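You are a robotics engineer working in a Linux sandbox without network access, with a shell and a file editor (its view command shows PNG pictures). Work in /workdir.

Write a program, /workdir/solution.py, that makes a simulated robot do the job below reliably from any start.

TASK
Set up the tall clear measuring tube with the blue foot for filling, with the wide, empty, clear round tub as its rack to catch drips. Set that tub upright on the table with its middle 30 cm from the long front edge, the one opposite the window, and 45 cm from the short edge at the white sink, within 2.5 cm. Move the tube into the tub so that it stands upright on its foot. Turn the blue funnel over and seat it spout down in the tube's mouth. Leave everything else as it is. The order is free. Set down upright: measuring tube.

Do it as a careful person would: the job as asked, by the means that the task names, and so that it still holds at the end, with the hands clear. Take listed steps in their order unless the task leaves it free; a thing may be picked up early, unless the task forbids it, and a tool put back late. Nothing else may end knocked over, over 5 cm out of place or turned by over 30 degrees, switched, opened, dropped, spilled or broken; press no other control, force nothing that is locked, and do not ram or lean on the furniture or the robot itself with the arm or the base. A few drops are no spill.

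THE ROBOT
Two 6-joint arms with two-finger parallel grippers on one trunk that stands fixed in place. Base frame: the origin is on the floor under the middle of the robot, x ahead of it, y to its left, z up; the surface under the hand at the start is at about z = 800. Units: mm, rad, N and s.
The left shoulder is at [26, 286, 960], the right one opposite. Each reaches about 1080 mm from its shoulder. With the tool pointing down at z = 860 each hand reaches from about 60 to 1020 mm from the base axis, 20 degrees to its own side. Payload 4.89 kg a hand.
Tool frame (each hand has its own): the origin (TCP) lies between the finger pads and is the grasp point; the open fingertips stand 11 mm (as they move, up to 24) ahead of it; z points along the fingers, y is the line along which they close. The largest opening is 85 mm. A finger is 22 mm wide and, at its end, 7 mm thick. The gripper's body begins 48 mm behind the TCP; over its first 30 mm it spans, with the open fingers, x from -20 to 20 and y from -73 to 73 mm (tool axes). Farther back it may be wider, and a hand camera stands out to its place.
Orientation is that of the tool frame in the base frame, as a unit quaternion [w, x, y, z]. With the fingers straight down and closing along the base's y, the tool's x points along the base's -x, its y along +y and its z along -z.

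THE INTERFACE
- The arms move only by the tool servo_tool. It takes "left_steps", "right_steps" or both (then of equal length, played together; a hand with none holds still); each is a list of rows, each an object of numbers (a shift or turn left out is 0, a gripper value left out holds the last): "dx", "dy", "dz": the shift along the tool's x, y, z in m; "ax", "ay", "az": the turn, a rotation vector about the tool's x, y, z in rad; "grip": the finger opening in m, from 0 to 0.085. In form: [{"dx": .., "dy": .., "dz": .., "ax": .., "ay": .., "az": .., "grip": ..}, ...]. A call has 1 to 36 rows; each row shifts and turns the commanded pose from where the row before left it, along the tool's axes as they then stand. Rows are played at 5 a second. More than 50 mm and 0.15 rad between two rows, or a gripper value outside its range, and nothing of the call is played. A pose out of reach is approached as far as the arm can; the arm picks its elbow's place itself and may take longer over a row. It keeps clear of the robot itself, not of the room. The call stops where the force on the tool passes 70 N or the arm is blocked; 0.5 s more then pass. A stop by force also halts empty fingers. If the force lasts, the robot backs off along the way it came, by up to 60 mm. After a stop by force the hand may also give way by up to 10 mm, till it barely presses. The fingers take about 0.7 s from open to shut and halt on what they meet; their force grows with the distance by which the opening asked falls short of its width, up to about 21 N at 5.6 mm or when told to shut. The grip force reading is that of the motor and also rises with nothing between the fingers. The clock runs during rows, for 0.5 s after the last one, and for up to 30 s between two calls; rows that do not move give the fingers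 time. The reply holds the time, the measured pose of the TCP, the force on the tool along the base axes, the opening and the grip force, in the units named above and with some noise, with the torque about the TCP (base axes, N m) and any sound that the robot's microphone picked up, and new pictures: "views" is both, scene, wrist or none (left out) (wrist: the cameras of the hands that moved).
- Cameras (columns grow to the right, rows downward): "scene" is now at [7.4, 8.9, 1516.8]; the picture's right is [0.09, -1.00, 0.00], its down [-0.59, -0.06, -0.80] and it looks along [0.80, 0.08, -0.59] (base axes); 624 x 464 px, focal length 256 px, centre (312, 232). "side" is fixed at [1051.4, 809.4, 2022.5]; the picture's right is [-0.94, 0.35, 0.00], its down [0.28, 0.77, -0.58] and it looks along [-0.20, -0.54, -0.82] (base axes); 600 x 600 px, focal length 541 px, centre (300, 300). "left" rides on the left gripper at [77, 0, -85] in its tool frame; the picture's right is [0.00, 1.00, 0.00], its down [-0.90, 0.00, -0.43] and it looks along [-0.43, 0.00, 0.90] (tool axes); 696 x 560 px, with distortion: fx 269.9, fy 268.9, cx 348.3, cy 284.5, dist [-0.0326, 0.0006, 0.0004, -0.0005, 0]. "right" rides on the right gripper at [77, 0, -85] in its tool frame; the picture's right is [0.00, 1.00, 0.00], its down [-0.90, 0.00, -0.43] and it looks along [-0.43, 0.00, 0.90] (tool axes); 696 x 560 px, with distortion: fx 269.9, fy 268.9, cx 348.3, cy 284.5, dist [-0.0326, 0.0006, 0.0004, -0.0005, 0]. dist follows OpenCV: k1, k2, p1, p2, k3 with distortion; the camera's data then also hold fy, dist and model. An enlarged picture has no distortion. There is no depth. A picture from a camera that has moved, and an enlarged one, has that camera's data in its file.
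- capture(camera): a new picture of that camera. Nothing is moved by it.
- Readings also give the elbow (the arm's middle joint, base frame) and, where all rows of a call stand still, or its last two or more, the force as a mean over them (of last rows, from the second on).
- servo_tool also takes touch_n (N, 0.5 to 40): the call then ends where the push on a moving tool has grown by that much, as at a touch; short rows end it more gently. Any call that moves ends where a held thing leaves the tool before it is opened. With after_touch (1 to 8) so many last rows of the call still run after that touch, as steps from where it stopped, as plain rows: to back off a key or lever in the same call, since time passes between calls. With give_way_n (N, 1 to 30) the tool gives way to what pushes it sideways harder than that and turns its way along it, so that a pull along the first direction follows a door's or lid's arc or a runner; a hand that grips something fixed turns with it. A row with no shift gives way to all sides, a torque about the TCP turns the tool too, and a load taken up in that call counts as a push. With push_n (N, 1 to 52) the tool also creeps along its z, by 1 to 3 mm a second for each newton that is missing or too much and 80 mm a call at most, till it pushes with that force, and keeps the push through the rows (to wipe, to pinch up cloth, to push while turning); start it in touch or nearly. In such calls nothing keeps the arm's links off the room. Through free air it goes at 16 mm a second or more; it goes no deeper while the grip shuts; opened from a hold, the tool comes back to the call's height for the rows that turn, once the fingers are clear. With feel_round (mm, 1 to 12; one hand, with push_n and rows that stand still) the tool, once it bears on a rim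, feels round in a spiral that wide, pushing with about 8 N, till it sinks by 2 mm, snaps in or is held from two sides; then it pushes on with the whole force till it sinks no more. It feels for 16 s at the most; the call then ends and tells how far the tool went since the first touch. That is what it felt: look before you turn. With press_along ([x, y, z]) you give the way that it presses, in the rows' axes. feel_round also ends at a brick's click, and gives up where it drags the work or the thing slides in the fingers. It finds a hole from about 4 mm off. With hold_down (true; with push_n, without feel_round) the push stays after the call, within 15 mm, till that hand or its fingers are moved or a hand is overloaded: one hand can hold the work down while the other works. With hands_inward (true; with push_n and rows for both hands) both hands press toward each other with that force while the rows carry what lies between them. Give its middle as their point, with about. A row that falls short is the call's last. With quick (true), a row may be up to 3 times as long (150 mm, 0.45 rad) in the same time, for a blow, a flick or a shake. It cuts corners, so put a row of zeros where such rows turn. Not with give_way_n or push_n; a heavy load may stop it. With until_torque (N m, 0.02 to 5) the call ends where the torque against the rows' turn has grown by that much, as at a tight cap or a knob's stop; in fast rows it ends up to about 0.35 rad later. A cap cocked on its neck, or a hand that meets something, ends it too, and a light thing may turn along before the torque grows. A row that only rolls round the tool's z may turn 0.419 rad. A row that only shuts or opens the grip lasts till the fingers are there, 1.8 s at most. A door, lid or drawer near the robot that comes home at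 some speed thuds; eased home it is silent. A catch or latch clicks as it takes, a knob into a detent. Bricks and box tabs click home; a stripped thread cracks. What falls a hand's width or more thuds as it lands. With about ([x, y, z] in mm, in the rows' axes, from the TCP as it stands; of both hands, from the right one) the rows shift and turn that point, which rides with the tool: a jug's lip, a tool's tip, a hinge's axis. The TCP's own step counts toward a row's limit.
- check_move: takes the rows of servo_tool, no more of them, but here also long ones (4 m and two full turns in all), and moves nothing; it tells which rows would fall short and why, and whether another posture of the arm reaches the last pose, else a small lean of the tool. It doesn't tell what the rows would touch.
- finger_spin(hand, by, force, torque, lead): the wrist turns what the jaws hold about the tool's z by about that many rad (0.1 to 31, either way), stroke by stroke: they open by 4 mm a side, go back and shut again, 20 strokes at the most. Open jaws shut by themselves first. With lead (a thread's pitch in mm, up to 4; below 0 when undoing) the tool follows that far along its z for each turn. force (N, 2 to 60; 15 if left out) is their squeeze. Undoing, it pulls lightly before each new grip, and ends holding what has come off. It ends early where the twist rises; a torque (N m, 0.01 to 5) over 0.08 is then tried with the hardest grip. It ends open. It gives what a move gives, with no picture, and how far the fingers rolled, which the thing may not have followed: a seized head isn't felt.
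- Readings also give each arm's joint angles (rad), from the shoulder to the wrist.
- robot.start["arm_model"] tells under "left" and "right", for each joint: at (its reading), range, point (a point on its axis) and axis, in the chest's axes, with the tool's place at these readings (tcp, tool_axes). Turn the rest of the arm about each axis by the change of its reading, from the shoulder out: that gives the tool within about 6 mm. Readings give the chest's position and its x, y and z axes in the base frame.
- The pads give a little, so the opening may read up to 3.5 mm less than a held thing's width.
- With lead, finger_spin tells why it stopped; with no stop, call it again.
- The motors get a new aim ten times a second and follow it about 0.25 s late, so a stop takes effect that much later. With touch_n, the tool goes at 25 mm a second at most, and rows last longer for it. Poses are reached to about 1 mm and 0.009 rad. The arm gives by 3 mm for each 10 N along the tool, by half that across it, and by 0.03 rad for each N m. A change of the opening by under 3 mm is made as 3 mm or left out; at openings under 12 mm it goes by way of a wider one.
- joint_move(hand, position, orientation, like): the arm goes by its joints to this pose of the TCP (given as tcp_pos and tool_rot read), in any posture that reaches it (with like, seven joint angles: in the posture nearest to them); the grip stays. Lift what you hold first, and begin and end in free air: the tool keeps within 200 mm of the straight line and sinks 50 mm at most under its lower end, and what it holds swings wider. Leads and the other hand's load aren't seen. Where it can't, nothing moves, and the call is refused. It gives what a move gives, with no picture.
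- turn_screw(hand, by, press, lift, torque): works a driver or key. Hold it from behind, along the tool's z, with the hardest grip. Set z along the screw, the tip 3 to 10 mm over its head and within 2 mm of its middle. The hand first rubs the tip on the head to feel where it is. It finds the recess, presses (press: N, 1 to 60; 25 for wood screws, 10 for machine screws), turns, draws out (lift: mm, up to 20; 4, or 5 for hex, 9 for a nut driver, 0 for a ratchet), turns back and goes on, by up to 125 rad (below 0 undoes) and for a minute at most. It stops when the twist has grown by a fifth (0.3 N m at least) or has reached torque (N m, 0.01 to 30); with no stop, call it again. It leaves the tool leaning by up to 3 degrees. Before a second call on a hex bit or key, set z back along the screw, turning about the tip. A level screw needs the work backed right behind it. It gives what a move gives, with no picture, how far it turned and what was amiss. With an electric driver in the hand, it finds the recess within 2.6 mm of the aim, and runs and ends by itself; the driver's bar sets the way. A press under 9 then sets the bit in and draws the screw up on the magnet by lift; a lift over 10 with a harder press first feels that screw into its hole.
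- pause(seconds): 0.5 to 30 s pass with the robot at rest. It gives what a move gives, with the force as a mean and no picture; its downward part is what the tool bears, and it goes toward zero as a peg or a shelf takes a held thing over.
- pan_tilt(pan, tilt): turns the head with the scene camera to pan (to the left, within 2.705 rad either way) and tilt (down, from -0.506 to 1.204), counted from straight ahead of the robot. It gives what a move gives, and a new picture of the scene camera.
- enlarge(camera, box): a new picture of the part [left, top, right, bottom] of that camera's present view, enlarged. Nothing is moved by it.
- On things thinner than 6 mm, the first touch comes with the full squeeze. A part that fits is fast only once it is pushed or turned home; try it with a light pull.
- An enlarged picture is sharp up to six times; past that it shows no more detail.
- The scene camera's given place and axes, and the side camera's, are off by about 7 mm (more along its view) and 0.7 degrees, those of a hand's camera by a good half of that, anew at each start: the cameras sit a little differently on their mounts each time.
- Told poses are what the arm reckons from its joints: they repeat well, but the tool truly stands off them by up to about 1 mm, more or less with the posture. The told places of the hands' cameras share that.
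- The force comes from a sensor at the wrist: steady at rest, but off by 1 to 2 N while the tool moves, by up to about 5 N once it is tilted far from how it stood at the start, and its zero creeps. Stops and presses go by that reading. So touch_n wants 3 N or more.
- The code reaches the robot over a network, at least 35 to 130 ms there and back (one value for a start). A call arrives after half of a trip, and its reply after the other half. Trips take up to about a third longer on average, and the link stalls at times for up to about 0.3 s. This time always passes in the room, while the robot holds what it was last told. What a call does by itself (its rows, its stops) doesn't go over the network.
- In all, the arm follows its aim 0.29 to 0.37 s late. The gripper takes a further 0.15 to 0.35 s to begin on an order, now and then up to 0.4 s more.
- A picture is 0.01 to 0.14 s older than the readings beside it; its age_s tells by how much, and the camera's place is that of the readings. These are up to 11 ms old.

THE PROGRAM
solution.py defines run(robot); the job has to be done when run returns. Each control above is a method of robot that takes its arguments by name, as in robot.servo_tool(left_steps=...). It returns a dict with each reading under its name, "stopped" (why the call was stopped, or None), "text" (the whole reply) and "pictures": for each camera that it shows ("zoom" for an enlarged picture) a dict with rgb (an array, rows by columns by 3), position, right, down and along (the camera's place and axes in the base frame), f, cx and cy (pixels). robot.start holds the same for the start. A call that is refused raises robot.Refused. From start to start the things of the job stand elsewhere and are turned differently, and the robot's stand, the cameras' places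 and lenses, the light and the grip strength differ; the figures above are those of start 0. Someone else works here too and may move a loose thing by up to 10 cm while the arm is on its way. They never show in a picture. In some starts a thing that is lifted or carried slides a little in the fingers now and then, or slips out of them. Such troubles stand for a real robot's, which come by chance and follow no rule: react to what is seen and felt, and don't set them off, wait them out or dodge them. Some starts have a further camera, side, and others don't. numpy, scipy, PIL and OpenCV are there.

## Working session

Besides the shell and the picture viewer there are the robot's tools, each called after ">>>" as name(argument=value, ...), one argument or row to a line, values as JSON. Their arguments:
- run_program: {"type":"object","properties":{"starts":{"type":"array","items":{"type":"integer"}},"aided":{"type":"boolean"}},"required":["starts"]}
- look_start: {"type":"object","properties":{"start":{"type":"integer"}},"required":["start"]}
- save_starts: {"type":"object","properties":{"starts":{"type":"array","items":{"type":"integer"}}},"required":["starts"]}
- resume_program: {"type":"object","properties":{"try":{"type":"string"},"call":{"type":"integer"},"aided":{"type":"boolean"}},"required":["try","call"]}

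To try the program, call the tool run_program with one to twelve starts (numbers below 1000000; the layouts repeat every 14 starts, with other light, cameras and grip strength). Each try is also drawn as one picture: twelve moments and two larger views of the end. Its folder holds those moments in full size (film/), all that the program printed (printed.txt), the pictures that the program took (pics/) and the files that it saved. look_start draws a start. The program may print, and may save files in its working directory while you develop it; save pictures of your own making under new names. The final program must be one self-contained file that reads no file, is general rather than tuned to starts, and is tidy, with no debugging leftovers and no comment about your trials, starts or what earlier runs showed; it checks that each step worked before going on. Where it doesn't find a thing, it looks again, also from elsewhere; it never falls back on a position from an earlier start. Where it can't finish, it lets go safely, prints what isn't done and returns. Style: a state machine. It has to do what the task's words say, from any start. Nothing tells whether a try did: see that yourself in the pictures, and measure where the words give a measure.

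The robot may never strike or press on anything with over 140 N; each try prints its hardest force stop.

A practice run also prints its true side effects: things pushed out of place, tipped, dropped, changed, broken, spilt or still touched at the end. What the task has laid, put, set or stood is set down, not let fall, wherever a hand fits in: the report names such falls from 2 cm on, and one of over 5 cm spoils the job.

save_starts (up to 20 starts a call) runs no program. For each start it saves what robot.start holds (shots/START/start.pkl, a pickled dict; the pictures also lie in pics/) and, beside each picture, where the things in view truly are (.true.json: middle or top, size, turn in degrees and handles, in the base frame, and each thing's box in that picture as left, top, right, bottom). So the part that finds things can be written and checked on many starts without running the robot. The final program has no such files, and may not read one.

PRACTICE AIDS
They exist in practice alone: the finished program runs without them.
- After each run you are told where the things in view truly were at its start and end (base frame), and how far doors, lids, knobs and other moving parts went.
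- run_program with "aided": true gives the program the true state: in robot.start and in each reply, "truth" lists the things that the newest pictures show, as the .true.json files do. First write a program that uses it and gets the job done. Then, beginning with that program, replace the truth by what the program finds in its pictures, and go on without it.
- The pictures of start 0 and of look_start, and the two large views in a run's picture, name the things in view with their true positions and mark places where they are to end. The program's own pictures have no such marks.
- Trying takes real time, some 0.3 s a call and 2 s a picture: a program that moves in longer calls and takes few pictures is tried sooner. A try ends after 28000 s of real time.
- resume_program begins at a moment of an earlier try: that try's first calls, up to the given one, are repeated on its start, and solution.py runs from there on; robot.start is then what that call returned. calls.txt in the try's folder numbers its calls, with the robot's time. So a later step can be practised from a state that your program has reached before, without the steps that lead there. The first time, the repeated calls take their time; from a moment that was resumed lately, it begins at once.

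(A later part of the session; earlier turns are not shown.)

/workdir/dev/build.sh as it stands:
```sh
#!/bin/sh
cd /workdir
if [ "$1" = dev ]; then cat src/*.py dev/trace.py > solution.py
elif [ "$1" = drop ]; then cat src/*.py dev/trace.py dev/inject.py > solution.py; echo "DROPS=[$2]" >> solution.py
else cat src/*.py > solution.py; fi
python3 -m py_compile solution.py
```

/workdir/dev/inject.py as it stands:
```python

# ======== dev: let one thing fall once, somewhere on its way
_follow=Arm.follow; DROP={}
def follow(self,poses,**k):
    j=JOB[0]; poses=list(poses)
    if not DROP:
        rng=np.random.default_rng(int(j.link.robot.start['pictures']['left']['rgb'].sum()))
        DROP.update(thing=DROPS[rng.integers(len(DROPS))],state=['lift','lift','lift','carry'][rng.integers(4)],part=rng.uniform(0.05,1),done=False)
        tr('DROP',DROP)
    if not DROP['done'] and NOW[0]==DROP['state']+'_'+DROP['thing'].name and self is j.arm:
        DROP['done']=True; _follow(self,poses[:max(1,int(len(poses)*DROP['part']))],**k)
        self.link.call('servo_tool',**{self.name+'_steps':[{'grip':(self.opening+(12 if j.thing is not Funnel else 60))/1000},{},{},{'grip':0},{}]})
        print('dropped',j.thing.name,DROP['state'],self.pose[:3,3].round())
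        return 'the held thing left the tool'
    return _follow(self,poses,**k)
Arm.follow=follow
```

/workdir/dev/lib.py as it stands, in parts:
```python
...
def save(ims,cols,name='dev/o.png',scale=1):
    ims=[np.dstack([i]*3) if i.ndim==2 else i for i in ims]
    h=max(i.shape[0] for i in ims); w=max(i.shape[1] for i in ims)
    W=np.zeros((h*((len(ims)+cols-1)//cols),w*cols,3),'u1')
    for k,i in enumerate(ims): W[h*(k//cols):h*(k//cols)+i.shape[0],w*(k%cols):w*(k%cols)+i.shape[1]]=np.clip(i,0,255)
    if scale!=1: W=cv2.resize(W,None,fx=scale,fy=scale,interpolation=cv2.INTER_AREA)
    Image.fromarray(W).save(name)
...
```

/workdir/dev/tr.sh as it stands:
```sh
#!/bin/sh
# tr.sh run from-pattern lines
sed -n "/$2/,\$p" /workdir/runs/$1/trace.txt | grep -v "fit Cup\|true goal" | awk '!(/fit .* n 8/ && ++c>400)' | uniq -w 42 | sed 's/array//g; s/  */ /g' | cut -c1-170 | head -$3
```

>>> run_program(
  starts=[100,101,102,103,104,105,106,107,108,109,110,111],
)

```text
start 100: the program ran to its end; ended at 288 s after 164 calls; force stops 0; side effects: none; picture: runs/020_start100/film.png
truly, at the start (base frame, mm): clean dye tub middle [1016.0, 296.0, 846.0], turned -129.0 degrees; mixing area top [1103.0, -127.0, 800.0], turned -135.0 degrees; measuring cylinder middle [441.0, -192.0, 925.0], turned 26.0 degrees; funnel middle [662.0, 35.0, 862.0], turned -176.0 degrees
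truly, at the end (base frame, mm): clean dye tub middle [812.0, -87.0, 846.0], turned -124.0 degrees; mixing area top [1103.0, -127.0, 800.0], turned -135.0 degrees; measuring cylinder middle [814.0, -86.0, 929.0], turned 46.0 degrees; funnel middle [822.0, -80.0, 1060.0], turned 35.0 degrees
truly, parts that move: kitchen scale tare button slides from 0 (shut) to 2 (open) mm: -0 at the start, -0 to -0 on the way, -0 at the end; kettle lid turns from 0 (shut) to 82 (open) degrees: -0 at the start, -0 to -0 on the way, -0 at the end; plant sprayer trigger turns from 0 (shut) to 20 (open) degrees: -0 at the start, -0 to -0 on the way, -0 at the end
approach: the tub is not seen where it should be
Done: the tub is at its place, with the tube in it and the funnel seated.

start 101: the program ran to its end; ended at 261 s after 146 calls; force stops 0; side effects: none; picture: runs/020_start101/film.png
truly, at the start (base frame, mm): clean dye tub middle [968.0, 381.0, 846.0], turned 16.0 degrees; mixing area top [1068.0, -163.0, 800.0], turned -135.0 degrees; measuring cylinder middle [444.0, -198.0, 925.0], turned 159.0 degrees; funnel middle [677.0, 47.0, 862.0], turned 39.0 degrees
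truly, at the end (base frame, mm): clean dye tub middle [778.0, -122.0, 846.0], turned -19.0 degrees; mixing area top [1068.0, -163.0, 800.0], turned -135.0 degrees; measuring cylinder middle [778.0, -122.0, 929.0], turned 179.0 degrees; funnel middle [768.0, -120.0, 1061.0], turned 169.0 degrees
truly, parts that move: kitchen scale tare button slides from 0 (shut) to 2 (open) mm: -0 at the start, -0 to -0 on the way, -0 at the end; kettle lid turns from 0 (shut) to 82 (open) degrees: -0 at the start, -0 to -0 on the way, -0 at the end; plant sprayer trigger turns from 0 (shut) to 20 (open) degrees: -0 at the start, -0 to -0 on the way, -0 at the end
approach: the tub is not seen where it should be
Done: the tub is at its place, with the tube in it and the funnel seated.

start 102: the program ran to its end; ended at 203 s after 113 calls; force stops 0; side effects: none; picture: runs/020_start102/film.png
truly, at the start (base frame, mm): clean dye tub middle [840.0, 288.0, 846.0], turned -48.0 degrees; mixing area top [1068.0, -163.0, 800.0], turned -135.0 degrees; measuring cylinder middle [386.0, -188.0, 925.0], turned 3.0 degrees; funnel middle [726.0, 95.0, 862.0], turned 102.0 degrees
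truly, at the end (base frame, mm): clean dye tub middle [781.0, -122.0, 846.0], turned -36.0 degrees; mixing area top [1068.0, -163.0, 800.0], turned -135.0 degrees; measuring cylinder middle [782.0, -120.0, 929.0], turned 15.0 degrees; funnel middle [779.0, -110.0, 1060.0], turned 104.0 degrees
truly, parts that move: kitchen scale tare button slides from 0 (shut) to 2 (open) mm: -0 at the start, -0 to -0 on the way, -0 at the end; kettle lid turns from 0 (shut) to 82 (open) degrees: -0 at the start, -0 to -0 on the way, -0 at the end; plant sprayer trigger turns from 0 (shut) to 20 (open) degrees: -0 at the start, -0 to -0 on the way, -0 at the end
Done: the tub is at its place, with the tube in it and the funnel seated.

start 103: the program ran to its end; ended at 197 s after 113 calls; force stops 0; side effects: none; picture: runs/020_start103/film.png
truly, at the start (base frame, mm): clean dye tub middle [917.0, 294.0, 846.0], turned 149.0 degrees; mixing area top [1068.0, -162.0, 800.0], turned -135.0 degrees; measuring cylinder middle [533.0, -256.0, 925.0], turned -6.0 degrees; funnel middle [688.0, 57.0, 862.0], turned 101.0 degrees
truly, at the end (base frame, mm): clean dye tub middle [775.0, -123.0, 846.0], turned 163.0 degrees; mixing area top [1068.0, -162.0, 800.0], turned -135.0 degrees; measuring cylinder middle [772.0, -123.0, 929.0], turned 13.0 degrees; funnel middle [770.0, -113.0, 1060.0], turned 102.0 degrees
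truly, parts that move: kitchen scale tare button slides from 0 (shut) to 2 (open) mm: -0 at the start, -0 to -0 on the way, -0 at the end; kettle lid turns from 0 (shut) to 82 (open) degrees: -0 at the start, -0 to -0 on the way, -0 at the end; plant sprayer trigger turns from 0 (shut) to 20 (open) degrees: -0 at the start, -0 to -0 on the way, -0 at the end
Done: the tub is at its place, with the tube in it and the funnel seated.

start 104: the program ran to its end; ended at 193 s after 113 calls; force stops 0; side effects: none; picture: runs/020_start104/film.png
truly, at the start (base frame, mm): clean dye tub middle [929.0, 252.0, 846.0], turned -110.0 degrees; mixing area top [1068.0, -92.0, 800.0], turned -135.0 degrees; measuring cylinder middle [479.0, -210.0, 925.0], turned 54.0 degrees; funnel middle [682.0, 191.0, 862.0], turned -132.0 degrees
truly, at the end (base frame, mm): clean dye tub middle [781.0, -52.0, 846.0], turned -137.0 degrees; mixing area top [1068.0, -92.0, 800.0], turned -135.0 degrees; measuring cylinder middle [784.0, -49.0, 929.0], turned 76.0 degrees; funnel middle [794.0, -49.0, 1062.0], turned -2.0 degrees
truly, parts that move: kitchen scale tare button slides from 0 (shut) to 2 (open) mm: -0 at the start, -0 to -0 on the way, -0 at the end; kettle lid turns from 0 (shut) to 82 (open) degrees: -0 at the start, -0 to -0 on the way, -0 at the end; plant sprayer trigger turns from 0 (shut) to 20 (open) degrees: -0 at the start, -0 to -0 on the way, -0 at the end
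Done: the tub is at its place, with the tube in it and the funnel seated.

start 105: the program ran to its end; ended at 255 s after 136 calls; force stops 0; side effects: none; picture: runs/020_start105/film.png
truly, at the start (base frame, mm): clean dye tub middle [1079.0, 290.0, 846.0], turned 32.0 degrees; mixing area top [1174.0, -127.0, 800.0], turned -135.0 degrees; measuring cylinder middle [568.0, -245.0, 925.0], turned 159.0 degrees; funnel middle [916.0, 151.0, 862.0], turned -141.0 degrees
truly, at the end (base frame, mm): clean dye tub middle [885.0, -87.0, 846.0], turned 9.0 degrees; mixing area top [1174.0, -127.0, 800.0], turned -135.0 degrees; measuring cylinder middle [884.0, -87.0, 929.0], turned 174.0 degrees; funnel middle [885.0, -77.0, 1060.0], turned 89.0 degrees
truly, parts that move: kettle lid turns from 0 (shut) to 82 (open) degrees: -0 at the start, -0 to -0 on the way, -0 at the end; kitchen scale tare button slides from 0 (shut) to 2 (open) mm: -0 at the start, -0 to -0 on the way, -0 at the end; plant sprayer trigger turns from 0 (shut) to 20 (open) degrees: -0 at the start, -0 to -0 on the way, -0 at the end
Done: the tub is at its place, with the tube in it and the funnel seated.

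start 106: the program ran to its end; ended at 193 s after 113 calls; force stops 0; side effects: none; picture: runs/020_start106/film.png
truly, at the start (base frame, mm): clean dye tub middle [996.0, 282.0, 846.0], turned -165.0 degrees; mixing area top [1068.0, -162.0, 800.0], turned -135.0 degrees; measuring cylinder middle [575.0, -104.0, 925.0], turned 51.0 degrees; funnel middle [627.0, 60.0, 862.0], turned -66.0 degrees
truly, at the end (base frame, mm): clean dye tub middle [778.0, -120.0, 846.0], turned 145.0 degrees; mixing area top [1068.0, -162.0, 800.0], turned -135.0 degrees; measuring cylinder middle [777.0, -120.0, 929.0], turned 57.0 degrees; funnel middle [778.0, -130.0, 1061.0], turned -81.0 degrees
truly, parts that move: kitchen scale tare button slides from 0 (shut) to 2 (open) mm: -0 at the start, -0 to -0 on the way, -0 at the end; kettle lid turns from 0 (shut) to 82 (open) degrees: -0 at the start, -0 to -0 on the way, -0 at the end; plant sprayer trigger turns from 0 (shut) to 20 (open) degrees: -0 at the start, -0 to -0 on the way, -0 at the end
Done: the tub is at its place, with the tube in it and the funnel seated.

start 107: the program ran to its end; ended at 201 s after 113 calls; force stops 0; side effects: none; picture: runs/020_start107/film.png
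truly, at the start (base frame, mm): clean dye tub middle [870.0, 330.0, 846.0], turned -162.0 degrees; mixing area top [1068.0, -92.0, 800.0], turned -135.0 degrees; measuring cylinder middle [555.0, -203.0, 925.0], turned -139.0 degrees; funnel middle [660.0, 167.0, 862.0], turned -120.0 degrees
truly, at the end (base frame, mm): clean dye tub middle [778.0, -52.0, 846.0], turned -169.0 degrees; mixing area top [1068.0, -92.0, 800.0], turned -135.0 degrees; measuring cylinder middle [778.0, -52.0, 929.0], turned -116.0 degrees; funnel middle [788.0, -54.0, 1061.0], turned -12.0 degrees
truly, parts that move: kitchen scale tare button slides from 0 (shut) to 2 (open) mm: -0 at the start, -0 to -0 on the way, -0 at the end; kettle lid turns from 0 (shut) to 82 (open) degrees: -0 at the start, -0 to -0 on the way, -0 at the end; plant sprayer trigger turns from 0 (shut) to 20 (open) degrees: -0 at the start, -0 to -0 on the way, -0 at the end
Done: the tub is at its place, with the tube in it and the funnel seated.

start 108: the program ran to its end; ended at 256 s after 141 calls; force stops 0; side effects: none; picture: runs/020_start108/film.png
truly, at the start (base frame, mm): clean dye tub middle [779.0, -8.0, 846.0], turned 4.0 degrees; mixing area top [1032.0, -127.0, 800.0], turned -135.0 degrees; measuring cylinder middle [542.0, -109.0, 925.0], turned -38.0 degrees; funnel middle [590.0, 85.0, 862.0], turned 56.0 degrees
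truly, at the end (base frame, mm): clean dye tub middle [743.0, -87.0, 846.0], turned 22.0 degrees; mixing area top [1032.0, -127.0, 800.0], turned -135.0 degrees; measuring cylinder middle [742.0, -88.0, 929.0], turned -27.0 degrees; funnel middle [733.0, -85.0, 1060.0], turned 162.0 degrees
truly, parts that move: kitchen scale tare button slides from 0 (shut) to 2 (open) mm: -0 at the start, -0 to -0 on the way, -0 at the end; kettle lid turns from 0 (shut) to 82 (open) degrees: -0 at the start, -0 to -0 on the way, -0 at the end; plant sprayer trigger turns from 0 (shut) to 20 (open) degrees: -0 at the start, -0 to -0 on the way, -0 at the end
approach: the funnel is not seen where it should be
Done: the tub is at its place, with the tube in it and the funnel seated.

start 109: the program ran to its end; ended at 257 s after 145 calls; force stops 0; side effects: none; picture: runs/020_start109/film.png
truly, at the start (base frame, mm): clean dye tub middle [1067.0, 418.0, 846.0], turned 69.0 degrees; mixing area top [1138.0, -92.0, 800.0], turned -135.0 degrees; measuring cylinder middle [675.0, 6.0, 925.0], turned -171.0 degrees; funnel middle [823.0, 235.0, 862.0], turned -41.0 degrees
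truly, at the end (base frame, mm): clean dye tub middle [846.0, -49.0, 846.0], turned -5.0 degrees; mixing area top [1138.0, -92.0, 800.0], turned -135.0 degrees; measuring cylinder middle [846.0, -48.0, 929.0], turned -169.0 degrees; funnel middle [855.0, -51.0, 1061.0], turned -19.0 degrees
truly, parts that move: kettle lid turns from 0 (shut) to 82 (open) degrees: -0 at the start, -0 to -0 on the way, -0 at the end; kitchen scale tare button slides from 0 (shut) to 2 (open) mm: -0 at the start, -0 to -0 on the way, -0 at the end; plant sprayer trigger turns from 0 (shut) to 20 (open) degrees: -0 at the start, -0 to -0 on the way, -0 at the end
approach: the tub is not seen where it should be
Done: the tub is at its place, with the tube in it and the funnel seated.

start 110: the program ran to its end; ended at 206 s after 116 calls; force stops 0; side effects: none; picture: runs/020_start110/film.png
truly, at the start (base frame, mm): clean dye tub middle [1018.0, 318.0, 846.0], turned -75.0 degrees; mixing area top [1103.0, -127.0, 800.0], turned -135.0 degrees; measuring cylinder middle [511.0, -239.0, 925.0], turned -158.0 degrees; funnel middle [744.0, 164.0, 862.0], turned -148.0 degrees
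truly, at the end (base frame, mm): clean dye tub middle [814.0, -86.0, 846.0], turned -122.0 degrees; mixing area top [1103.0, -127.0, 800.0], turned -135.0 degrees; measuring cylinder middle [813.0, -86.0, 929.0], turned -140.0 degrees; funnel middle [822.0, -82.0, 1061.0], turned 25.0 degrees
truly, parts that move: kitchen scale tare button slides from 0 (shut) to 2 (open) mm: -0 at the start, -0 to -0 on the way, -0 at the end; kettle lid turns from 0 (shut) to 82 (open) degrees: -0 at the start, -0 to -0 on the way, -0 at the end; plant sprayer trigger turns from 0 (shut) to 20 (open) degrees: -0 at the start, -0 to -0 on the way, -0 at the end
Done: the tub is at its place, with the tube in it and the funnel seated.

start 111: the program ran to its end; ended at 201 s after 116 calls; force stops 0; side effects: none; picture: runs/020_start111/film.png
truly, at the start (base frame, mm): clean dye tub middle [938.0, 337.0, 846.0], turned -150.0 degrees; mixing area top [1032.0, -127.0, 800.0], turned -135.0 degrees; measuring cylinder middle [476.0, -160.0, 925.0], turned -101.0 degrees; funnel middle [647.0, 84.0, 862.0], turned 87.0 degrees
truly, at the end (base frame, mm): clean dye tub middle [744.0, -86.0, 846.0], turned 169.0 degrees; mixing area top [1032.0, -127.0, 800.0], turned -135.0 degrees; measuring cylinder middle [743.0, -86.0, 929.0], turned -92.0 degrees; funnel middle [736.0, -79.0, 1060.0], turned 133.0 degrees
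truly, parts that move: kitchen scale tare button slides from 0 (shut) to 2 (open) mm: -0 at the start, -0 to -0 on the way, -0 at the end; kettle lid turns from 0 (shut) to 82 (open) degrees: -0 at the start, -0 to -0 on the way, -0 at the end; plant sprayer trigger turns from 0 (shut) to 20 (open) degrees: -0 at the start, -0 to -0 on the way, -0 at the end
Done: the tub is at its place, with the tube in it and the funnel seated.
```

```bash
cd /workdir && cp solution.py dev/sol_ok_020.py && ls runs/020_start109 runs/020_start109/film | head -40 && ls runs/020_start109/pics | tail -4
```

```text
runs/020_start109:
calls.txt
film
film.png
pics
printed.txt
solution.py

runs/020_start109/film:
00_0s.png
01_20s.png
02_46s.png
03_58s.png
04_80s.png
05_99s.png
06_118s.png
07_141s.png
08_169s.png
09_190s.png
10_225s.png
11_257s.png
170_right.json
170_right.png
173_left.json
173_left.png
```

View /workdir/runs/020_start100/film.png

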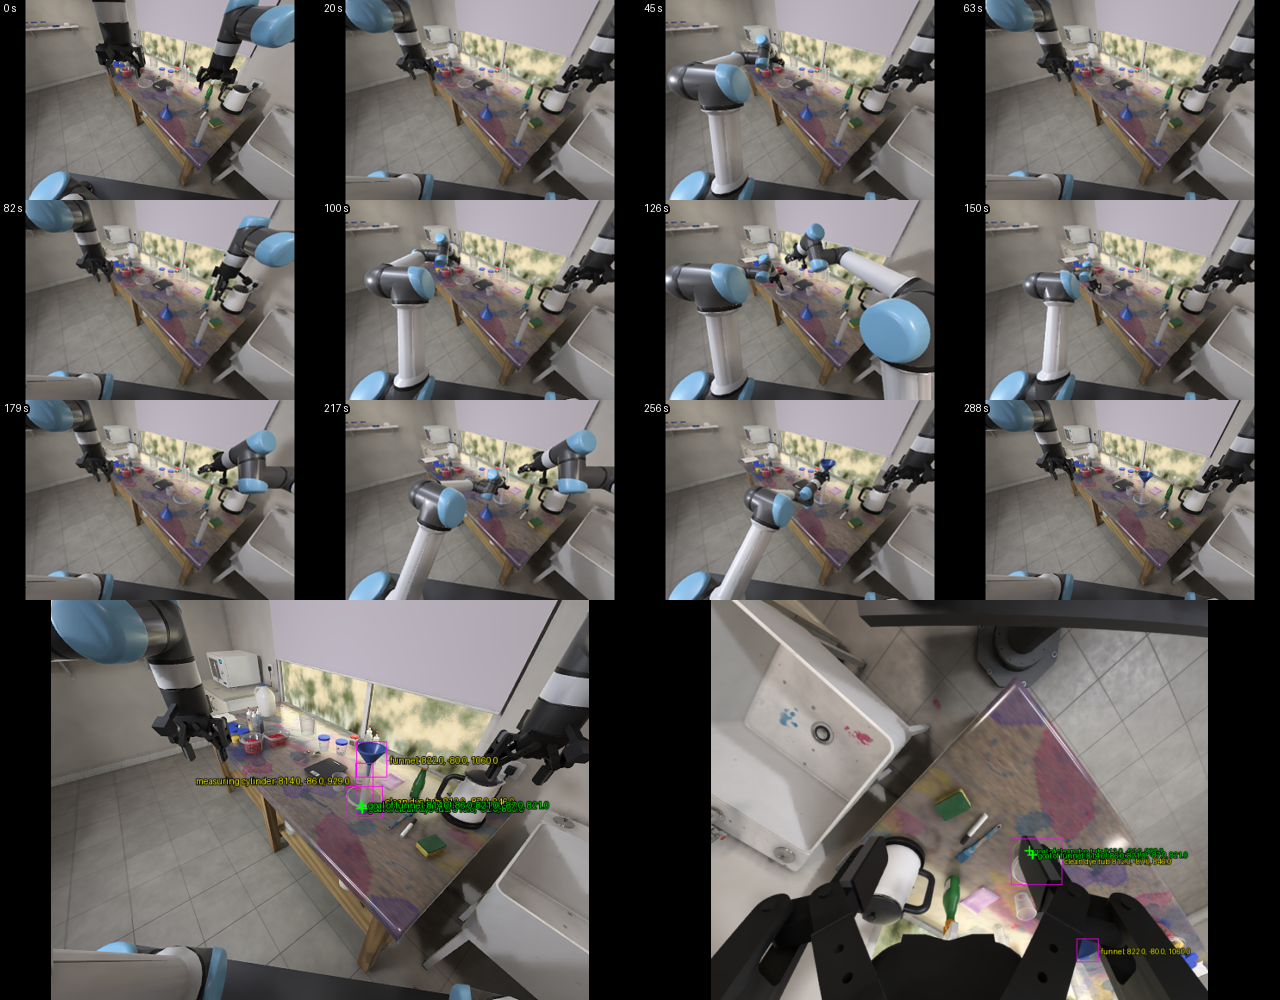

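```bash
cd /workdir && cat > dev/endm.py <<'E'
import sys,glob
from PIL import Image,ImageDraw
ds=sorted(glob.glob(f'runs/{sys.argv[1]}_*')); W,H=300,330
o=Image.new('RGB',(W*6,H*((len(ds)+5)//6)))
for k,d in enumerate(ds):
    f=sorted(glob.glob(d+'/pics/*.png'))[-2]
    im=Image.open(f).crop((348-150,20,348+150,350)); ImageDraw.Draw(im).text((4,4),d[5:],fill='yellow'); o.paste(im,(k%6*W,k//6*H))
o.save('dev/o.png')
E
python3 dev/endm.py 020
```

```text
(no output)
```

View /workdir/dev/o.png

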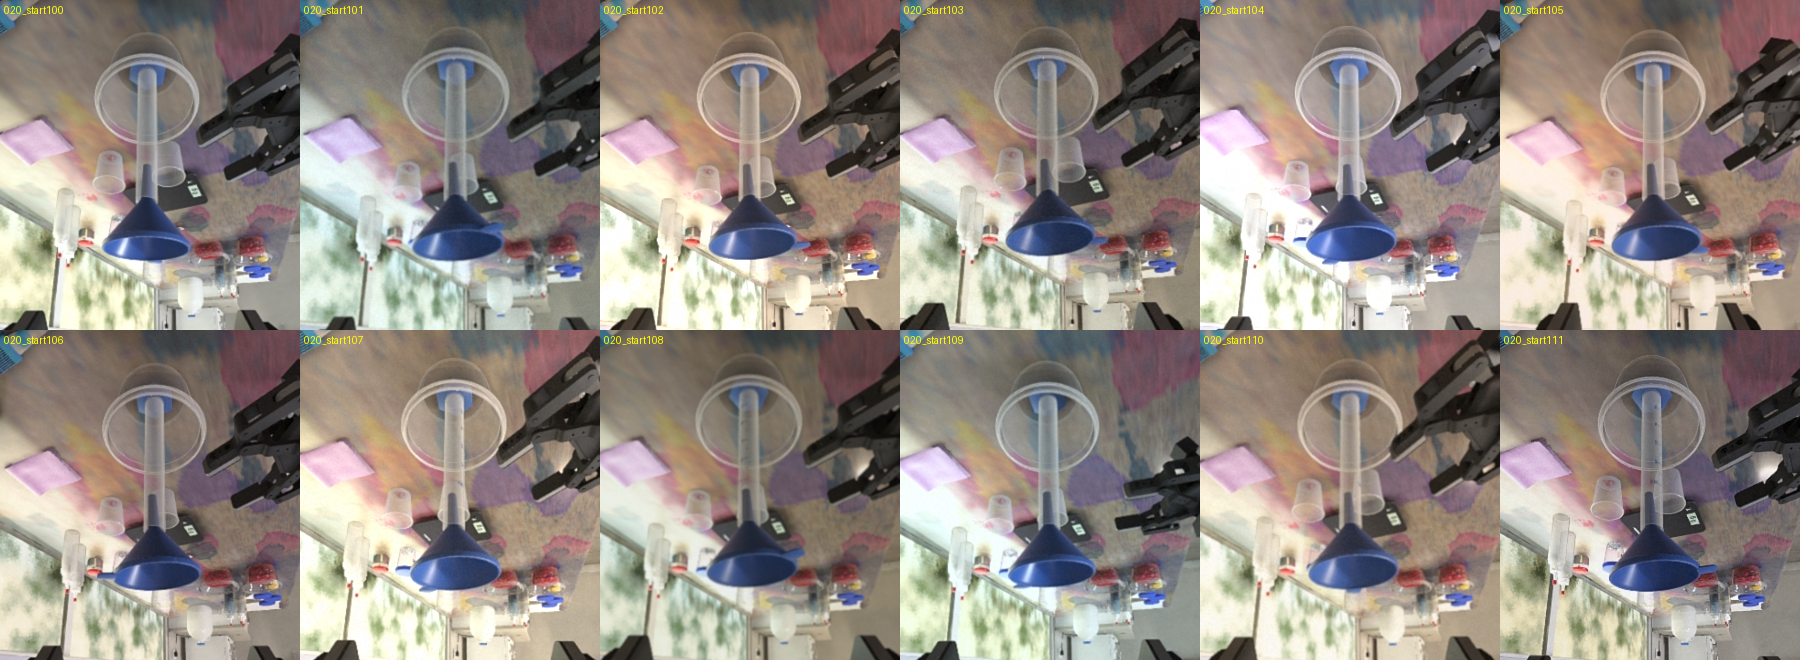

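```bash
cd /workdir && dev/build.sh dev
```

```text
(no output)
```

>>> run_program(
  starts=[200,201,202,203,204,205,206,207,208,209,210,211],
  aided=true,
)

```text
start 200: the program ran to its end; ended at 256 s after 143 calls; force stops 0; side effects: none; picture: runs/021_start200/film.png
truly, at the start (base frame, mm): clean dye tub middle [840.0, 289.0, 846.0], turned -48.0 degrees; mixing area top [1068.0, -162.0, 800.0], turned -135.0 degrees; measuring cylinder middle [386.0, -188.0, 925.0], turned 3.0 degrees; funnel middle [726.0, 95.0, 862.0], turned 102.0 degrees
truly, at the end (base frame, mm): clean dye tub middle [780.0, -123.0, 846.0], turned -44.0 degrees; mixing area top [1068.0, -162.0, 800.0], turned -135.0 degrees; measuring cylinder middle [781.0, -122.0, 929.0], turned 14.0 degrees; funnel middle [774.0, -114.0, 1060.0], turned 134.0 degrees
truly, parts that move: kitchen scale tare button slides from 0 (shut) to 2 (open) mm: -0 at the start, -0 to -0 on the way, -0 at the end; kettle lid turns from 0 (shut) to 82 (open) degrees: -0 at the start, -0 to -0 on the way, -0 at the end; plant sprayer trigger turns from 0 (shut) to 20 (open) degrees: -0 at the start, -0 to -0 on the way, -0 at the end
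approach: the tub is not seen where it should be
Done: the tub is at its place, with the tube in it and the funnel seated.

start 201: the program ran to its end; ended at 202 s after 113 calls; force stops 0; side effects: none; picture: runs/021_start201/film.png
truly, at the start (base frame, mm): clean dye tub middle [917.0, 294.0, 846.0], turned 149.0 degrees; mixing area top [1068.0, -162.0, 800.0], turned -135.0 degrees; measuring cylinder middle [533.0, -256.0, 925.0], turned -6.0 degrees; funnel middle [688.0, 57.0, 862.0], turned 101.0 degrees
truly, at the end (base frame, mm): clean dye tub middle [778.0, -121.0, 846.0], turned 172.0 degrees; mixing area top [1068.0, -162.0, 800.0], turned -135.0 degrees; measuring cylinder middle [779.0, -119.0, 929.0], turned 12.0 degrees; funnel middle [777.0, -110.0, 1060.0], turned 101.0 degrees
truly, parts that move: kitchen scale tare button slides from 0 (shut) to 2 (open) mm: -0 at the start, -0 to -0 on the way, -0 at the end; kettle lid turns from 0 (shut) to 82 (open) degrees: -0 at the start, -0 to -0 on the way, -0 at the end; plant sprayer trigger turns from 0 (shut) to 20 (open) degrees: -0 at the start, -0 to -0 on the way, -0 at the end
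Done: the tub is at its place, with the tube in it and the funnel seated.

start 202: the program ran to its end; ended at 193 s after 113 calls; force stops 0; side effects: none; picture: runs/021_start202/film.png
truly, at the start (base frame, mm): clean dye tub middle [929.0, 252.0, 846.0], turned -110.0 degrees; mixing area top [1068.0, -92.0, 800.0], turned -135.0 degrees; measuring cylinder middle [479.0, -210.0, 925.0], turned 54.0 degrees; funnel middle [682.0, 191.0, 862.0], turned -132.0 degrees
truly, at the end (base frame, mm): clean dye tub middle [779.0, -53.0, 846.0], turned -148.0 degrees; mixing area top [1068.0, -92.0, 800.0], turned -135.0 degrees; measuring cylinder middle [778.0, -52.0, 929.0], turned 84.0 degrees; funnel middle [788.0, -51.0, 1060.0], turned 5.0 degrees
truly, parts that move: kitchen scale tare button slides from 0 (shut) to 2 (open) mm: -0 at the start, -0 to -0 on the way, -0 at the end; kettle lid turns from 0 (shut) to 82 (open) degrees: -0 at the start, -0 to -0 on the way, -0 at the end; plant sprayer trigger turns from 0 (shut) to 20 (open) degrees: -0 at the start, -0 to -0 on the way, -0 at the end
Done: the tub is at its place, with the tube in it and the funnel seated.

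start 203: the program ran to its end; ended at 354 s after 190 calls; force stops 0; side effects: none; picture: runs/021_start203/film.png
truly, at the start (base frame, mm): clean dye tub middle [1079.0, 290.0, 846.0], turned 32.0 degrees; mixing area top [1174.0, -127.0, 800.0], turned -135.0 degrees; measuring cylinder middle [568.0, -245.0, 925.0], turned 159.0 degrees; funnel middle [916.0, 151.0, 862.0], turned -141.0 degrees
truly, at the end (base frame, mm): clean dye tub middle [884.0, -86.0, 846.0], turned 5.0 degrees; mixing area top [1174.0, -127.0, 800.0], turned -135.0 degrees; measuring cylinder middle [883.0, -86.0, 929.0], turned 180.0 degrees; funnel middle [886.0, -76.0, 1061.0], turned 77.0 degrees
truly, parts that move: kettle lid turns from 0 (shut) to 82 (open) degrees: -0 at the start, -0 to -0 on the way, -0 at the end; kitchen scale tare button slides from 0 (shut) to 2 (open) mm: -0 at the start, -0 to -0 on the way, -0 at the end; plant sprayer trigger turns from 0 (shut) to 20 (open) degrees: -0 at the start, -0 to -0 on the way, -0 at the end
lift: the funnel has slid, and too little of its spout is free
Done: the tub is at its place, with the tube in it and the funnel seated.

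start 204: the program ran to its end; ended at 365 s after 194 calls; force stops 0; side effects: none; picture: runs/021_start204/film.png
truly, at the start (base frame, mm): clean dye tub middle [996.0, 282.0, 846.0], turned -165.0 degrees; mixing area top [1068.0, -163.0, 800.0], turned -135.0 degrees; measuring cylinder middle [575.0, -104.0, 925.0], turned 51.0 degrees; funnel middle [627.0, 59.0, 862.0], turned -66.0 degrees
truly, at the end (base frame, mm): clean dye tub middle [776.0, -119.0, 846.0], turned 142.0 degrees; mixing area top [1068.0, -163.0, 800.0], turned -135.0 degrees; measuring cylinder middle [774.0, -119.0, 929.0], turned 39.0 degrees; funnel middle [784.0, -122.0, 1061.0], turned -19.0 degrees
truly, parts that move: kitchen scale tare button slides from 0 (shut) to 2 (open) mm: -0 at the start, -0 to -0 on the way, -0 at the end; kettle lid turns from 0 (shut) to 82 (open) degrees: -0 at the start, -0 to -0 on the way, -0 at the end; plant sprayer trigger turns from 0 (shut) to 20 (open) degrees: -0 at the start, -0 to -0 on the way, -0 at the end
lift: the funnel has slid, and too little of its spout is free
approach: the funnel is not seen where it should be
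Done: the tub is at its place, with the tube in it and the funnel seated.

start 205: the program ran to its end; ended at 201 s after 113 calls; force stops 0; side effects: none; picture: runs/021_start205/film.png
truly, at the start (base frame, mm): clean dye tub middle [870.0, 330.0, 846.0], turned -162.0 degrees; mixing area top [1068.0, -92.0, 800.0], turned -135.0 degrees; measuring cylinder middle [555.0, -203.0, 925.0], turned -139.0 degrees; funnel middle [660.0, 167.0, 862.0], turned -120.0 degrees
truly, at the end (base frame, mm): clean dye tub middle [779.0, -53.0, 846.0], turned -158.0 degrees; mixing area top [1068.0, -92.0, 800.0], turned -135.0 degrees; measuring cylinder middle [779.0, -52.0, 929.0], turned -117.0 degrees; funnel middle [789.0, -54.0, 1062.0], turned -9.0 degrees
truly, parts that move: kitchen scale tare button slides from 0 (shut) to 2 (open) mm: -0 at the start, -0 to -0 on the way, -0 at the end; kettle lid turns from 0 (shut) to 82 (open) degrees: -0 at the start, -0 to -0 on the way, -0 at the end; plant sprayer trigger turns from 0 (shut) to 20 (open) degrees: -0 at the start, -0 to -0 on the way, -0 at the end
Done: the tub is at its place, with the tube in it and the funnel seated.

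start 206: the program ran to its end; ended at 197 s after 113 calls; force stops 0; side effects: none; picture: runs/021_start206/film.png
truly, at the start (base frame, mm): clean dye tub middle [779.0, -8.0, 846.0], turned 4.0 degrees; mixing area top [1032.0, -127.0, 800.0], turned -135.0 degrees; measuring cylinder middle [542.0, -109.0, 925.0], turned -38.0 degrees; funnel middle [590.0, 85.0, 862.0], turned 56.0 degrees
truly, at the end (base frame, mm): clean dye tub middle [741.0, -88.0, 846.0], turned -18.0 degrees; mixing area top [1032.0, -127.0, 800.0], turned -135.0 degrees; measuring cylinder middle [741.0, -87.0, 929.0], turned -36.0 degrees; funnel middle [734.0, -79.0, 1060.0], turned 130.0 degrees
truly, parts that move: kitchen scale tare button slides from 0 (shut) to 2 (open) mm: -0 at the start, -0 to -0 on the way, -0 at the end; kettle lid turns from 0 (shut) to 82 (open) degrees: -0 at the start, -0 to -0 on the way, -0 at the end; plant sprayer trigger turns from 0 (shut) to 20 (open) degrees: -0 at the start, -0 to -0 on the way, -0 at the end
Done: the tub is at its place, with the tube in it and the funnel seated.

start 207: the program ran to its end; ended at 256 s after 136 calls; force stops 0; side effects: none; picture: runs/021_start207/film.png
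truly, at the start (base frame, mm): clean dye tub middle [1067.0, 418.0, 846.0], turned 69.0 degrees; mixing area top [1138.0, -92.0, 800.0], turned -135.0 degrees; measuring cylinder middle [675.0, 6.0, 925.0], turned -171.0 degrees; funnel middle [823.0, 235.0, 862.0], turned -41.0 degrees
truly, at the end (base frame, mm): clean dye tub middle [849.0, -47.0, 846.0], turned -14.0 degrees; mixing area top [1138.0, -92.0, 800.0], turned -135.0 degrees; measuring cylinder middle [848.0, -46.0, 929.0], turned -166.0 degrees; funnel middle [858.0, -49.0, 1061.0], turned -16.0 degrees
truly, parts that move: kettle lid turns from 0 (shut) to 82 (open) degrees: -0 at the start, -0 to -0 on the way, -0 at the end; kitchen scale tare button slides from 0 (shut) to 2 (open) mm: -0 at the start, -0 to -0 on the way, -0 at the end; plant sprayer trigger turns from 0 (shut) to 20 (open) degrees: -0 at the start, -0 to -0 on the way, -0 at the end
Done: the tub is at its place, with the tube in it and the funnel seated.

start 208: the program ran to its end; ended at 208 s after 113 calls; force stops 0; side effects: none; picture: runs/021_start208/film.png
truly, at the start (base frame, mm): clean dye tub middle [1018.0, 318.0, 846.0], turned -75.0 degrees; mixing area top [1103.0, -127.0, 800.0], turned -135.0 degrees; measuring cylinder middle [511.0, -239.0, 925.0], turned -158.0 degrees; funnel middle [744.0, 164.0, 862.0], turned -147.0 degrees
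truly, at the end (base frame, mm): clean dye tub middle [810.0, -85.0, 846.0], turned -132.0 degrees; mixing area top [1103.0, -127.0, 800.0], turned -135.0 degrees; measuring cylinder middle [812.0, -83.0, 929.0], turned -141.0 degrees; funnel middle [822.0, -81.0, 1061.0], turned 14.0 degrees
truly, parts that move: kitchen scale tare button slides from 0 (shut) to 2 (open) mm: -0 at the start, -0 to -0 on the way, -0 at the end; kettle lid turns from 0 (shut) to 82 (open) degrees: -0 at the start, -0 to -0 on the way, -0 at the end; plant sprayer trigger turns from 0 (shut) to 20 (open) degrees: -0 at the start, -0 to -0 on the way, -0 at the end
Done: the tub is at its place, with the tube in it and the funnel seated.

start 209: the program ran to its end; ended at 201 s after 113 calls; force stops 0; side effects: none; picture: runs/021_start209/film.png
truly, at the start (base frame, mm): clean dye tub middle [938.0, 337.0, 846.0], turned -150.0 degrees; mixing area top [1032.0, -127.0, 800.0], turned -135.0 degrees; measuring cylinder middle [476.0, -160.0, 925.0], turned -101.0 degrees; funnel middle [647.0, 84.0, 862.0], turned 87.0 degrees
truly, at the end (base frame, mm): clean dye tub middle [747.0, -87.0, 846.0], turned 162.0 degrees; mixing area top [1032.0, -127.0, 800.0], turned -135.0 degrees; measuring cylinder middle [748.0, -86.0, 929.0], turned -83.0 degrees; funnel middle [742.0, -78.0, 1060.0], turned 130.0 degrees
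truly, parts that move: kitchen scale tare button slides from 0 (shut) to 2 (open) mm: -0 at the start, -0 to -0 on the way, -0 at the end; kettle lid turns from 0 (shut) to 82 (open) degrees: -0 at the start, -0 to -0 on the way, -0 at the end; plant sprayer trigger turns from 0 (shut) to 20 (open) degrees: -0 at the start, -0 to -0 on the way, -0 at the end
Done: the tub is at its place, with the tube in it and the funnel seated.

start 210: the program ran to its end; ended at 207 s after 114 calls; force stops 0; side effects: none; picture: runs/021_start210/film.png
truly, at the start (base frame, mm): clean dye tub middle [797.0, 207.0, 846.0], turned -139.0 degrees; mixing area top [1103.0, -127.0, 800.0], turned -135.0 degrees; measuring cylinder middle [574.0, -164.0, 925.0], turned -106.0 degrees; funnel middle [649.0, 55.0, 862.0], turned -22.0 degrees
truly, at the end (base frame, mm): clean dye tub middle [813.0, -86.0, 846.0], turned -116.0 degrees; mixing area top [1103.0, -127.0, 800.0], turned -135.0 degrees; measuring cylinder middle [813.0, -85.0, 929.0], turned -95.0 degrees; funnel middle [807.0, -93.0, 1061.0], turned -133.0 degrees
truly, parts that move: kitchen scale tare button slides from 0 (shut) to 2 (open) mm: -0 at the start, -0 to -0 on the way, -0 at the end; kettle lid turns from 0 (shut) to 82 (open) degrees: -0 at the start, -0 to -0 on the way, -0 at the end; plant sprayer trigger turns from 0 (shut) to 20 (open) degrees: -0 at the start, -0 to -0 on the way, -0 at the end
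Done: the tub is at its place, with the tube in it and the funnel seated.

start 211: the program ran to its end; ended at 204 s after 113 calls; force stops 0; side effects: none; picture: runs/021_start211/film.png
truly, at the start (base frame, mm): clean dye tub middle [833.0, 187.0, 846.0], turned 138.0 degrees; mixing area top [1103.0, -127.0, 800.0], turned -135.0 degrees; measuring cylinder middle [519.0, -122.0, 925.0], turned 46.0 degrees; funnel middle [682.0, 53.0, 862.0], turned 40.0 degrees
truly, at the end (base frame, mm): clean dye tub middle [813.0, -88.0, 846.0], turned 168.0 degrees; mixing area top [1103.0, -127.0, 800.0], turned -135.0 degrees; measuring cylinder middle [812.0, -88.0, 929.0], turned 45.0 degrees; funnel middle [802.0, -86.0, 1060.0], turned 165.0 degrees
truly, parts that move: kitchen scale tare button slides from 0 (shut) to 2 (open) mm: -0 at the start, -0 to -0 on the way, -0 at the end; kettle lid turns from 0 (shut) to 82 (open) degrees: -0 at the start, -0 to -0 on the way, -0 at the end; plant sprayer trigger turns from 0 (shut) to 20 (open) degrees: -0 at the start, -0 to -0 on the way, -0 at the end
Done: the tub is at its place, with the tube in it and the funnel seated.
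```

```bash
cd /workdir && dev/tr.sh 021_start204 grip_funnel 62 | grep -v "fit Tub" | cut -c1-150; echo; dev/tr.sh 021_start203 grip_funnel 26| cut -c1-150
```

```text
grip_funnel call 91 t 161.6 ('left', False, 64.0)
 truth funnel [625.0, 60.0, 862.0] yaw -66.0 tilt 0 [800.0, 925.0]
lift_funnel call 92 t 164.0 ('left', False, 18.5)
 truth funnel [625.0, 61.0, 914.0] yaw -68.0 tilt 0 [851.0, 977.0]
 held Funnel pic 37 n 1 q 0.67 seen 34 lead [621. 70.1 959.7] d [ -0.5 -0.3 -34.2] turn 0.8
## lift: the funnel has slid, and too little of its spout is free
recover_funnel call 94 t 166.2 ('left', False, 16.9)
 truth funnel [625.0, 61.0, 964.0] yaw -68.0 tilt 0 [901.0, 1027.0]
carry_funnel call 96 t 170.6 ('left', False, 16.9)
 truth funnel [719.0, 101.0, 938.0] yaw -58.0 tilt 1 [874.0, 1003.0]
aim_funnel call 97 t 172.8 ('left', False, 16.9)
 held Funnel pic 39 n 2 q 0.84 seen 100 lead [ 713.5 110.6 1000.3] d [ 0.3 -0.1 16.4] turn 0.1
 truth funnel [718.0, 102.0, 882.0] yaw -58.0 tilt 1 [819.0, 946.0]
 held Funnel pic 41 n 2 q 0.94 seen 98 lead [713. 110.5 943.7] d [-0.3 0.1 -0.5] turn 0.6
 truth funnel [718.0, 101.0, 882.0] yaw -58.0 tilt 1 [818.0, 946.0]
put_funnel call 104 t 181.7 ('left', False, 16.9)
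 stopped: stopped in row 13 (left hand): the force on the tool changed by as much as was asked; the commanded pose now lies on the row's line, as far 
 truth funnel [719.0, 101.0, 862.0] yaw -59.0 tilt 0 [800.0, 925.0]
recover_funnel call 107 t 189.5 ('left', False, 64.5)
survey_funnel call 111 t 197.1 None
 fit Funnel pic 49 n 8 q 0.96 seen 638 pos [713.6 111.1 800. ] d [0.5 0.8 0. ] tilt 0.0
 fit Funnel pic 49 n 8 q 0.96 seen 637 pos [713.6 111.1 800. ] d [0. 0. 0.] tilt 0.0
 fit Funnel pic 49 n 8 q 0.96 seen 636 pos [713.5 110.4 800. ] d [11.7 25.9 0. ] tilt 0.0
 poses [('tub', ([ 775.4, -118.9, 800. ]), 0), ('tube', ([ 775. , -118.7, 804. ]), 0), ('funnel', ([713.6, 111.1, 800. ]), 0)] goal [ 776.5 -123.1 800
choose_funnel call 131 t 238.7 None
approach_funnel call 131 t 238.7 None
 fit Funnel pic 50 n 1 q 0.96 seen 116 pos [714. 111.2 800. ] d [0.3 0.1 0. ] tilt 0.0
 truth funnel [766.0, 82.0, 862.0] yaw -59.0 tilt 0 [800.0, 925.0]
 fit Funnel pic 51 n 1 q 0.05 seen 157 pos [722. 104.3 800. ] d [ 8.4 -6.9 0. ] tilt 0.0
## approach: the funnel is not seen where it should be
recover_funnel call 136 t 249.7 ('left', False, 64.5)
survey_funnel call 140 t 257.5 None
 fit Funnel pic 59 n 8 q 0.94 seen 741 pos [761.2 92.7 800. ] d [-1.4 3.7 0. ] tilt 0.0
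 fit Funnel pic 59 n 8 q 0.94 seen 740 pos [761.2 92.7 800. ] d [0. 0. 0.] tilt 0.0
 fit Funnel pic 59 n 8 q 0.74 seen 744 pos [760.9 89. 800. ] d [ 6.8 23.9 0. ] tilt 0.0
 fit Funnel pic 59 n 8 q 0.94 seen 741 pos [761.1 92.7 800. ] d [ 7.9 -15.1 0. ] tilt 0.0
 poses [('tub', ([ 775.4, -117.8, 800. ]), 0), ('tube', ([ 775.1, -118.3, 804. ]), 0), ('funnel', ([761.2, 92.7, 800. ]), 0)] goal [ 776.5 -123.1 800.
choose_funnel call 159 t 294.8 None
approach_funnel call 159 t 294.8 None
 fit Funnel pic 60 n 1 q 0.96 seen 115 pos [761.4 92.4 800. ] d [ 0.3 -0.3 0. ] tilt 0.0
 fit Funnel pic 61 n 1 q 0.97 seen 168 pos [760.6 89.9 800. ] d [-0.6 -2.8 0. ] tilt 0.0
 fit Funnel pic 62 n 1 q 0.95 seen 117 pos [761.5 89.7 800. ] d [ 1. -0.2 0. ] tilt 0.0
 fit Funnel pic 63 n 1 q 0.95 seen 111 pos [761.9 89.8 800. ] d [ 1.3 -0.1 0. ] tilt 0.0
 fit Funnel pic 64 n 1 q 0.94 seen 114 pos [761.9 89.5 800. ] d [ 1.3 -0.4 0. ] tilt 0.0
grip_funnel call 172 t 316.5 ('left', True, 64.5)
 truth funnel [766.0, 82.0, 863.0] yaw -59.0 tilt 0 [800.0, 925.0]
lift_funnel call 173 t 318.9 ('left', True, 17.9)
 truth funnel [766.0, 82.0, 933.0] yaw -59.0 tilt 0 [870.0, 995.0]
 held Funnel pic 65 n 1 q 1.00 seen 34 lead [758.7 90.1 996.3] d [-2.1 0.3 2. ] turn 2.7
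carry_funnel call 175 t 321.1 ('left', True, 17.9)
 truth funnel [787.0, -120.0, 1153.0] yaw -12.0 tilt 180 [1090.0, 1216.0]
aim_funnel call 176 t 328.1 ('left', True, 17.9)
 held Funnel pic 67 n 2 q 0.96 seen 141 lead [ 778.2 -118. 1091.1] d [ 1.3 -0. -2.2] turn 0.9

grip_funnel call 114 t 206.5 ('left', True, 64.0)
 truth funnel [915.0, 151.0, 863.0] yaw -142.0 tilt 0 [800.0, 925.0]
lift_funnel call 115 t 209.0 ('left', True, 18.0)
 truth funnel [916.0, 152.0, 886.0] yaw -141.0 tilt 4 [817.0, 955.0]
 held Funnel pic 44 n 1 q 1.00 seen 14 lead [919.3 158.3 949.4] d [ -2.3 0.8 -44.4] turn 3.6
## lift: the funnel has slid, and too little of its spout is free
recover_funnel call 117 t 211.1 ('left', True, 14.3)
 truth funnel [917.0, 152.0, 886.0] yaw -141.0 tilt 4 [817.0, 955.0]
 truth funnel [916.0, 152.0, 936.0] yaw -141.0 tilt 4 [867.0, 1004.0]
carry_funnel call 119 t 215.4 ('left', True, 14.3)
 truth funnel [898.0, 142.0, 921.0] yaw -146.0 tilt 1 [857.0, 986.0]
aim_funnel call 120 t 216.9 ('left', True, 14.3)
 truth funnel [898.0, 142.0, 921.0] yaw -146.0 tilt 1 [857.0, 985.0]
 held Funnel pic 46 n 2 q 0.93 seen 69 lead [905. 147.9 983.4] d [ 0.1 0.3 -1.1] turn 0.2
 truth funnel [897.0, 141.0, 881.0] yaw -146.0 tilt 1 [816.0, 945.0]
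 held Funnel pic 48 n 2 q 0.91 seen 66 lead [905. 146.4 942.8] d [ 0.2 -0. -1.3] turn 0.2
 truth funnel [897.0, 142.0, 880.0] yaw -146.0 tilt 1 [815.0, 944.0]
put_funnel call 127 t 225.4 ('left', True, 14.3)
 stopped: stopped in row 12 (left hand): the force on the tool changed by as much as was asked; the commanded pose now lies on the row's line, as far 
 truth funnel [897.0, 142.0, 864.0] yaw -146.0 tilt 1 [800.0, 927.0]
 truth funnel [897.0, 142.0, 862.0] yaw -146.0 tilt 0 [800.0, 925.0]
recover_funnel call 130 t 232.7 ('left', True, 64.0)
survey_funnel call 134 t 240.4 None
 fit Tub pic 56 n 8 q 0.95 seen 630 pos [883.4 -85.8 800. ] d [-0.6 0.5 0. ] tilt 0.0
 fit Tub pic 56 n 8 q 0.56 seen 232 pos [1516.6 40. 800. ] d [-6.9 7.5 0. ] tilt 0.0
 fit Tub pic 56 n 8 q 0.94 seen 629 pos [883.4 -85.8 800. ] d [-0. -0. 0.] tilt 0.0
```

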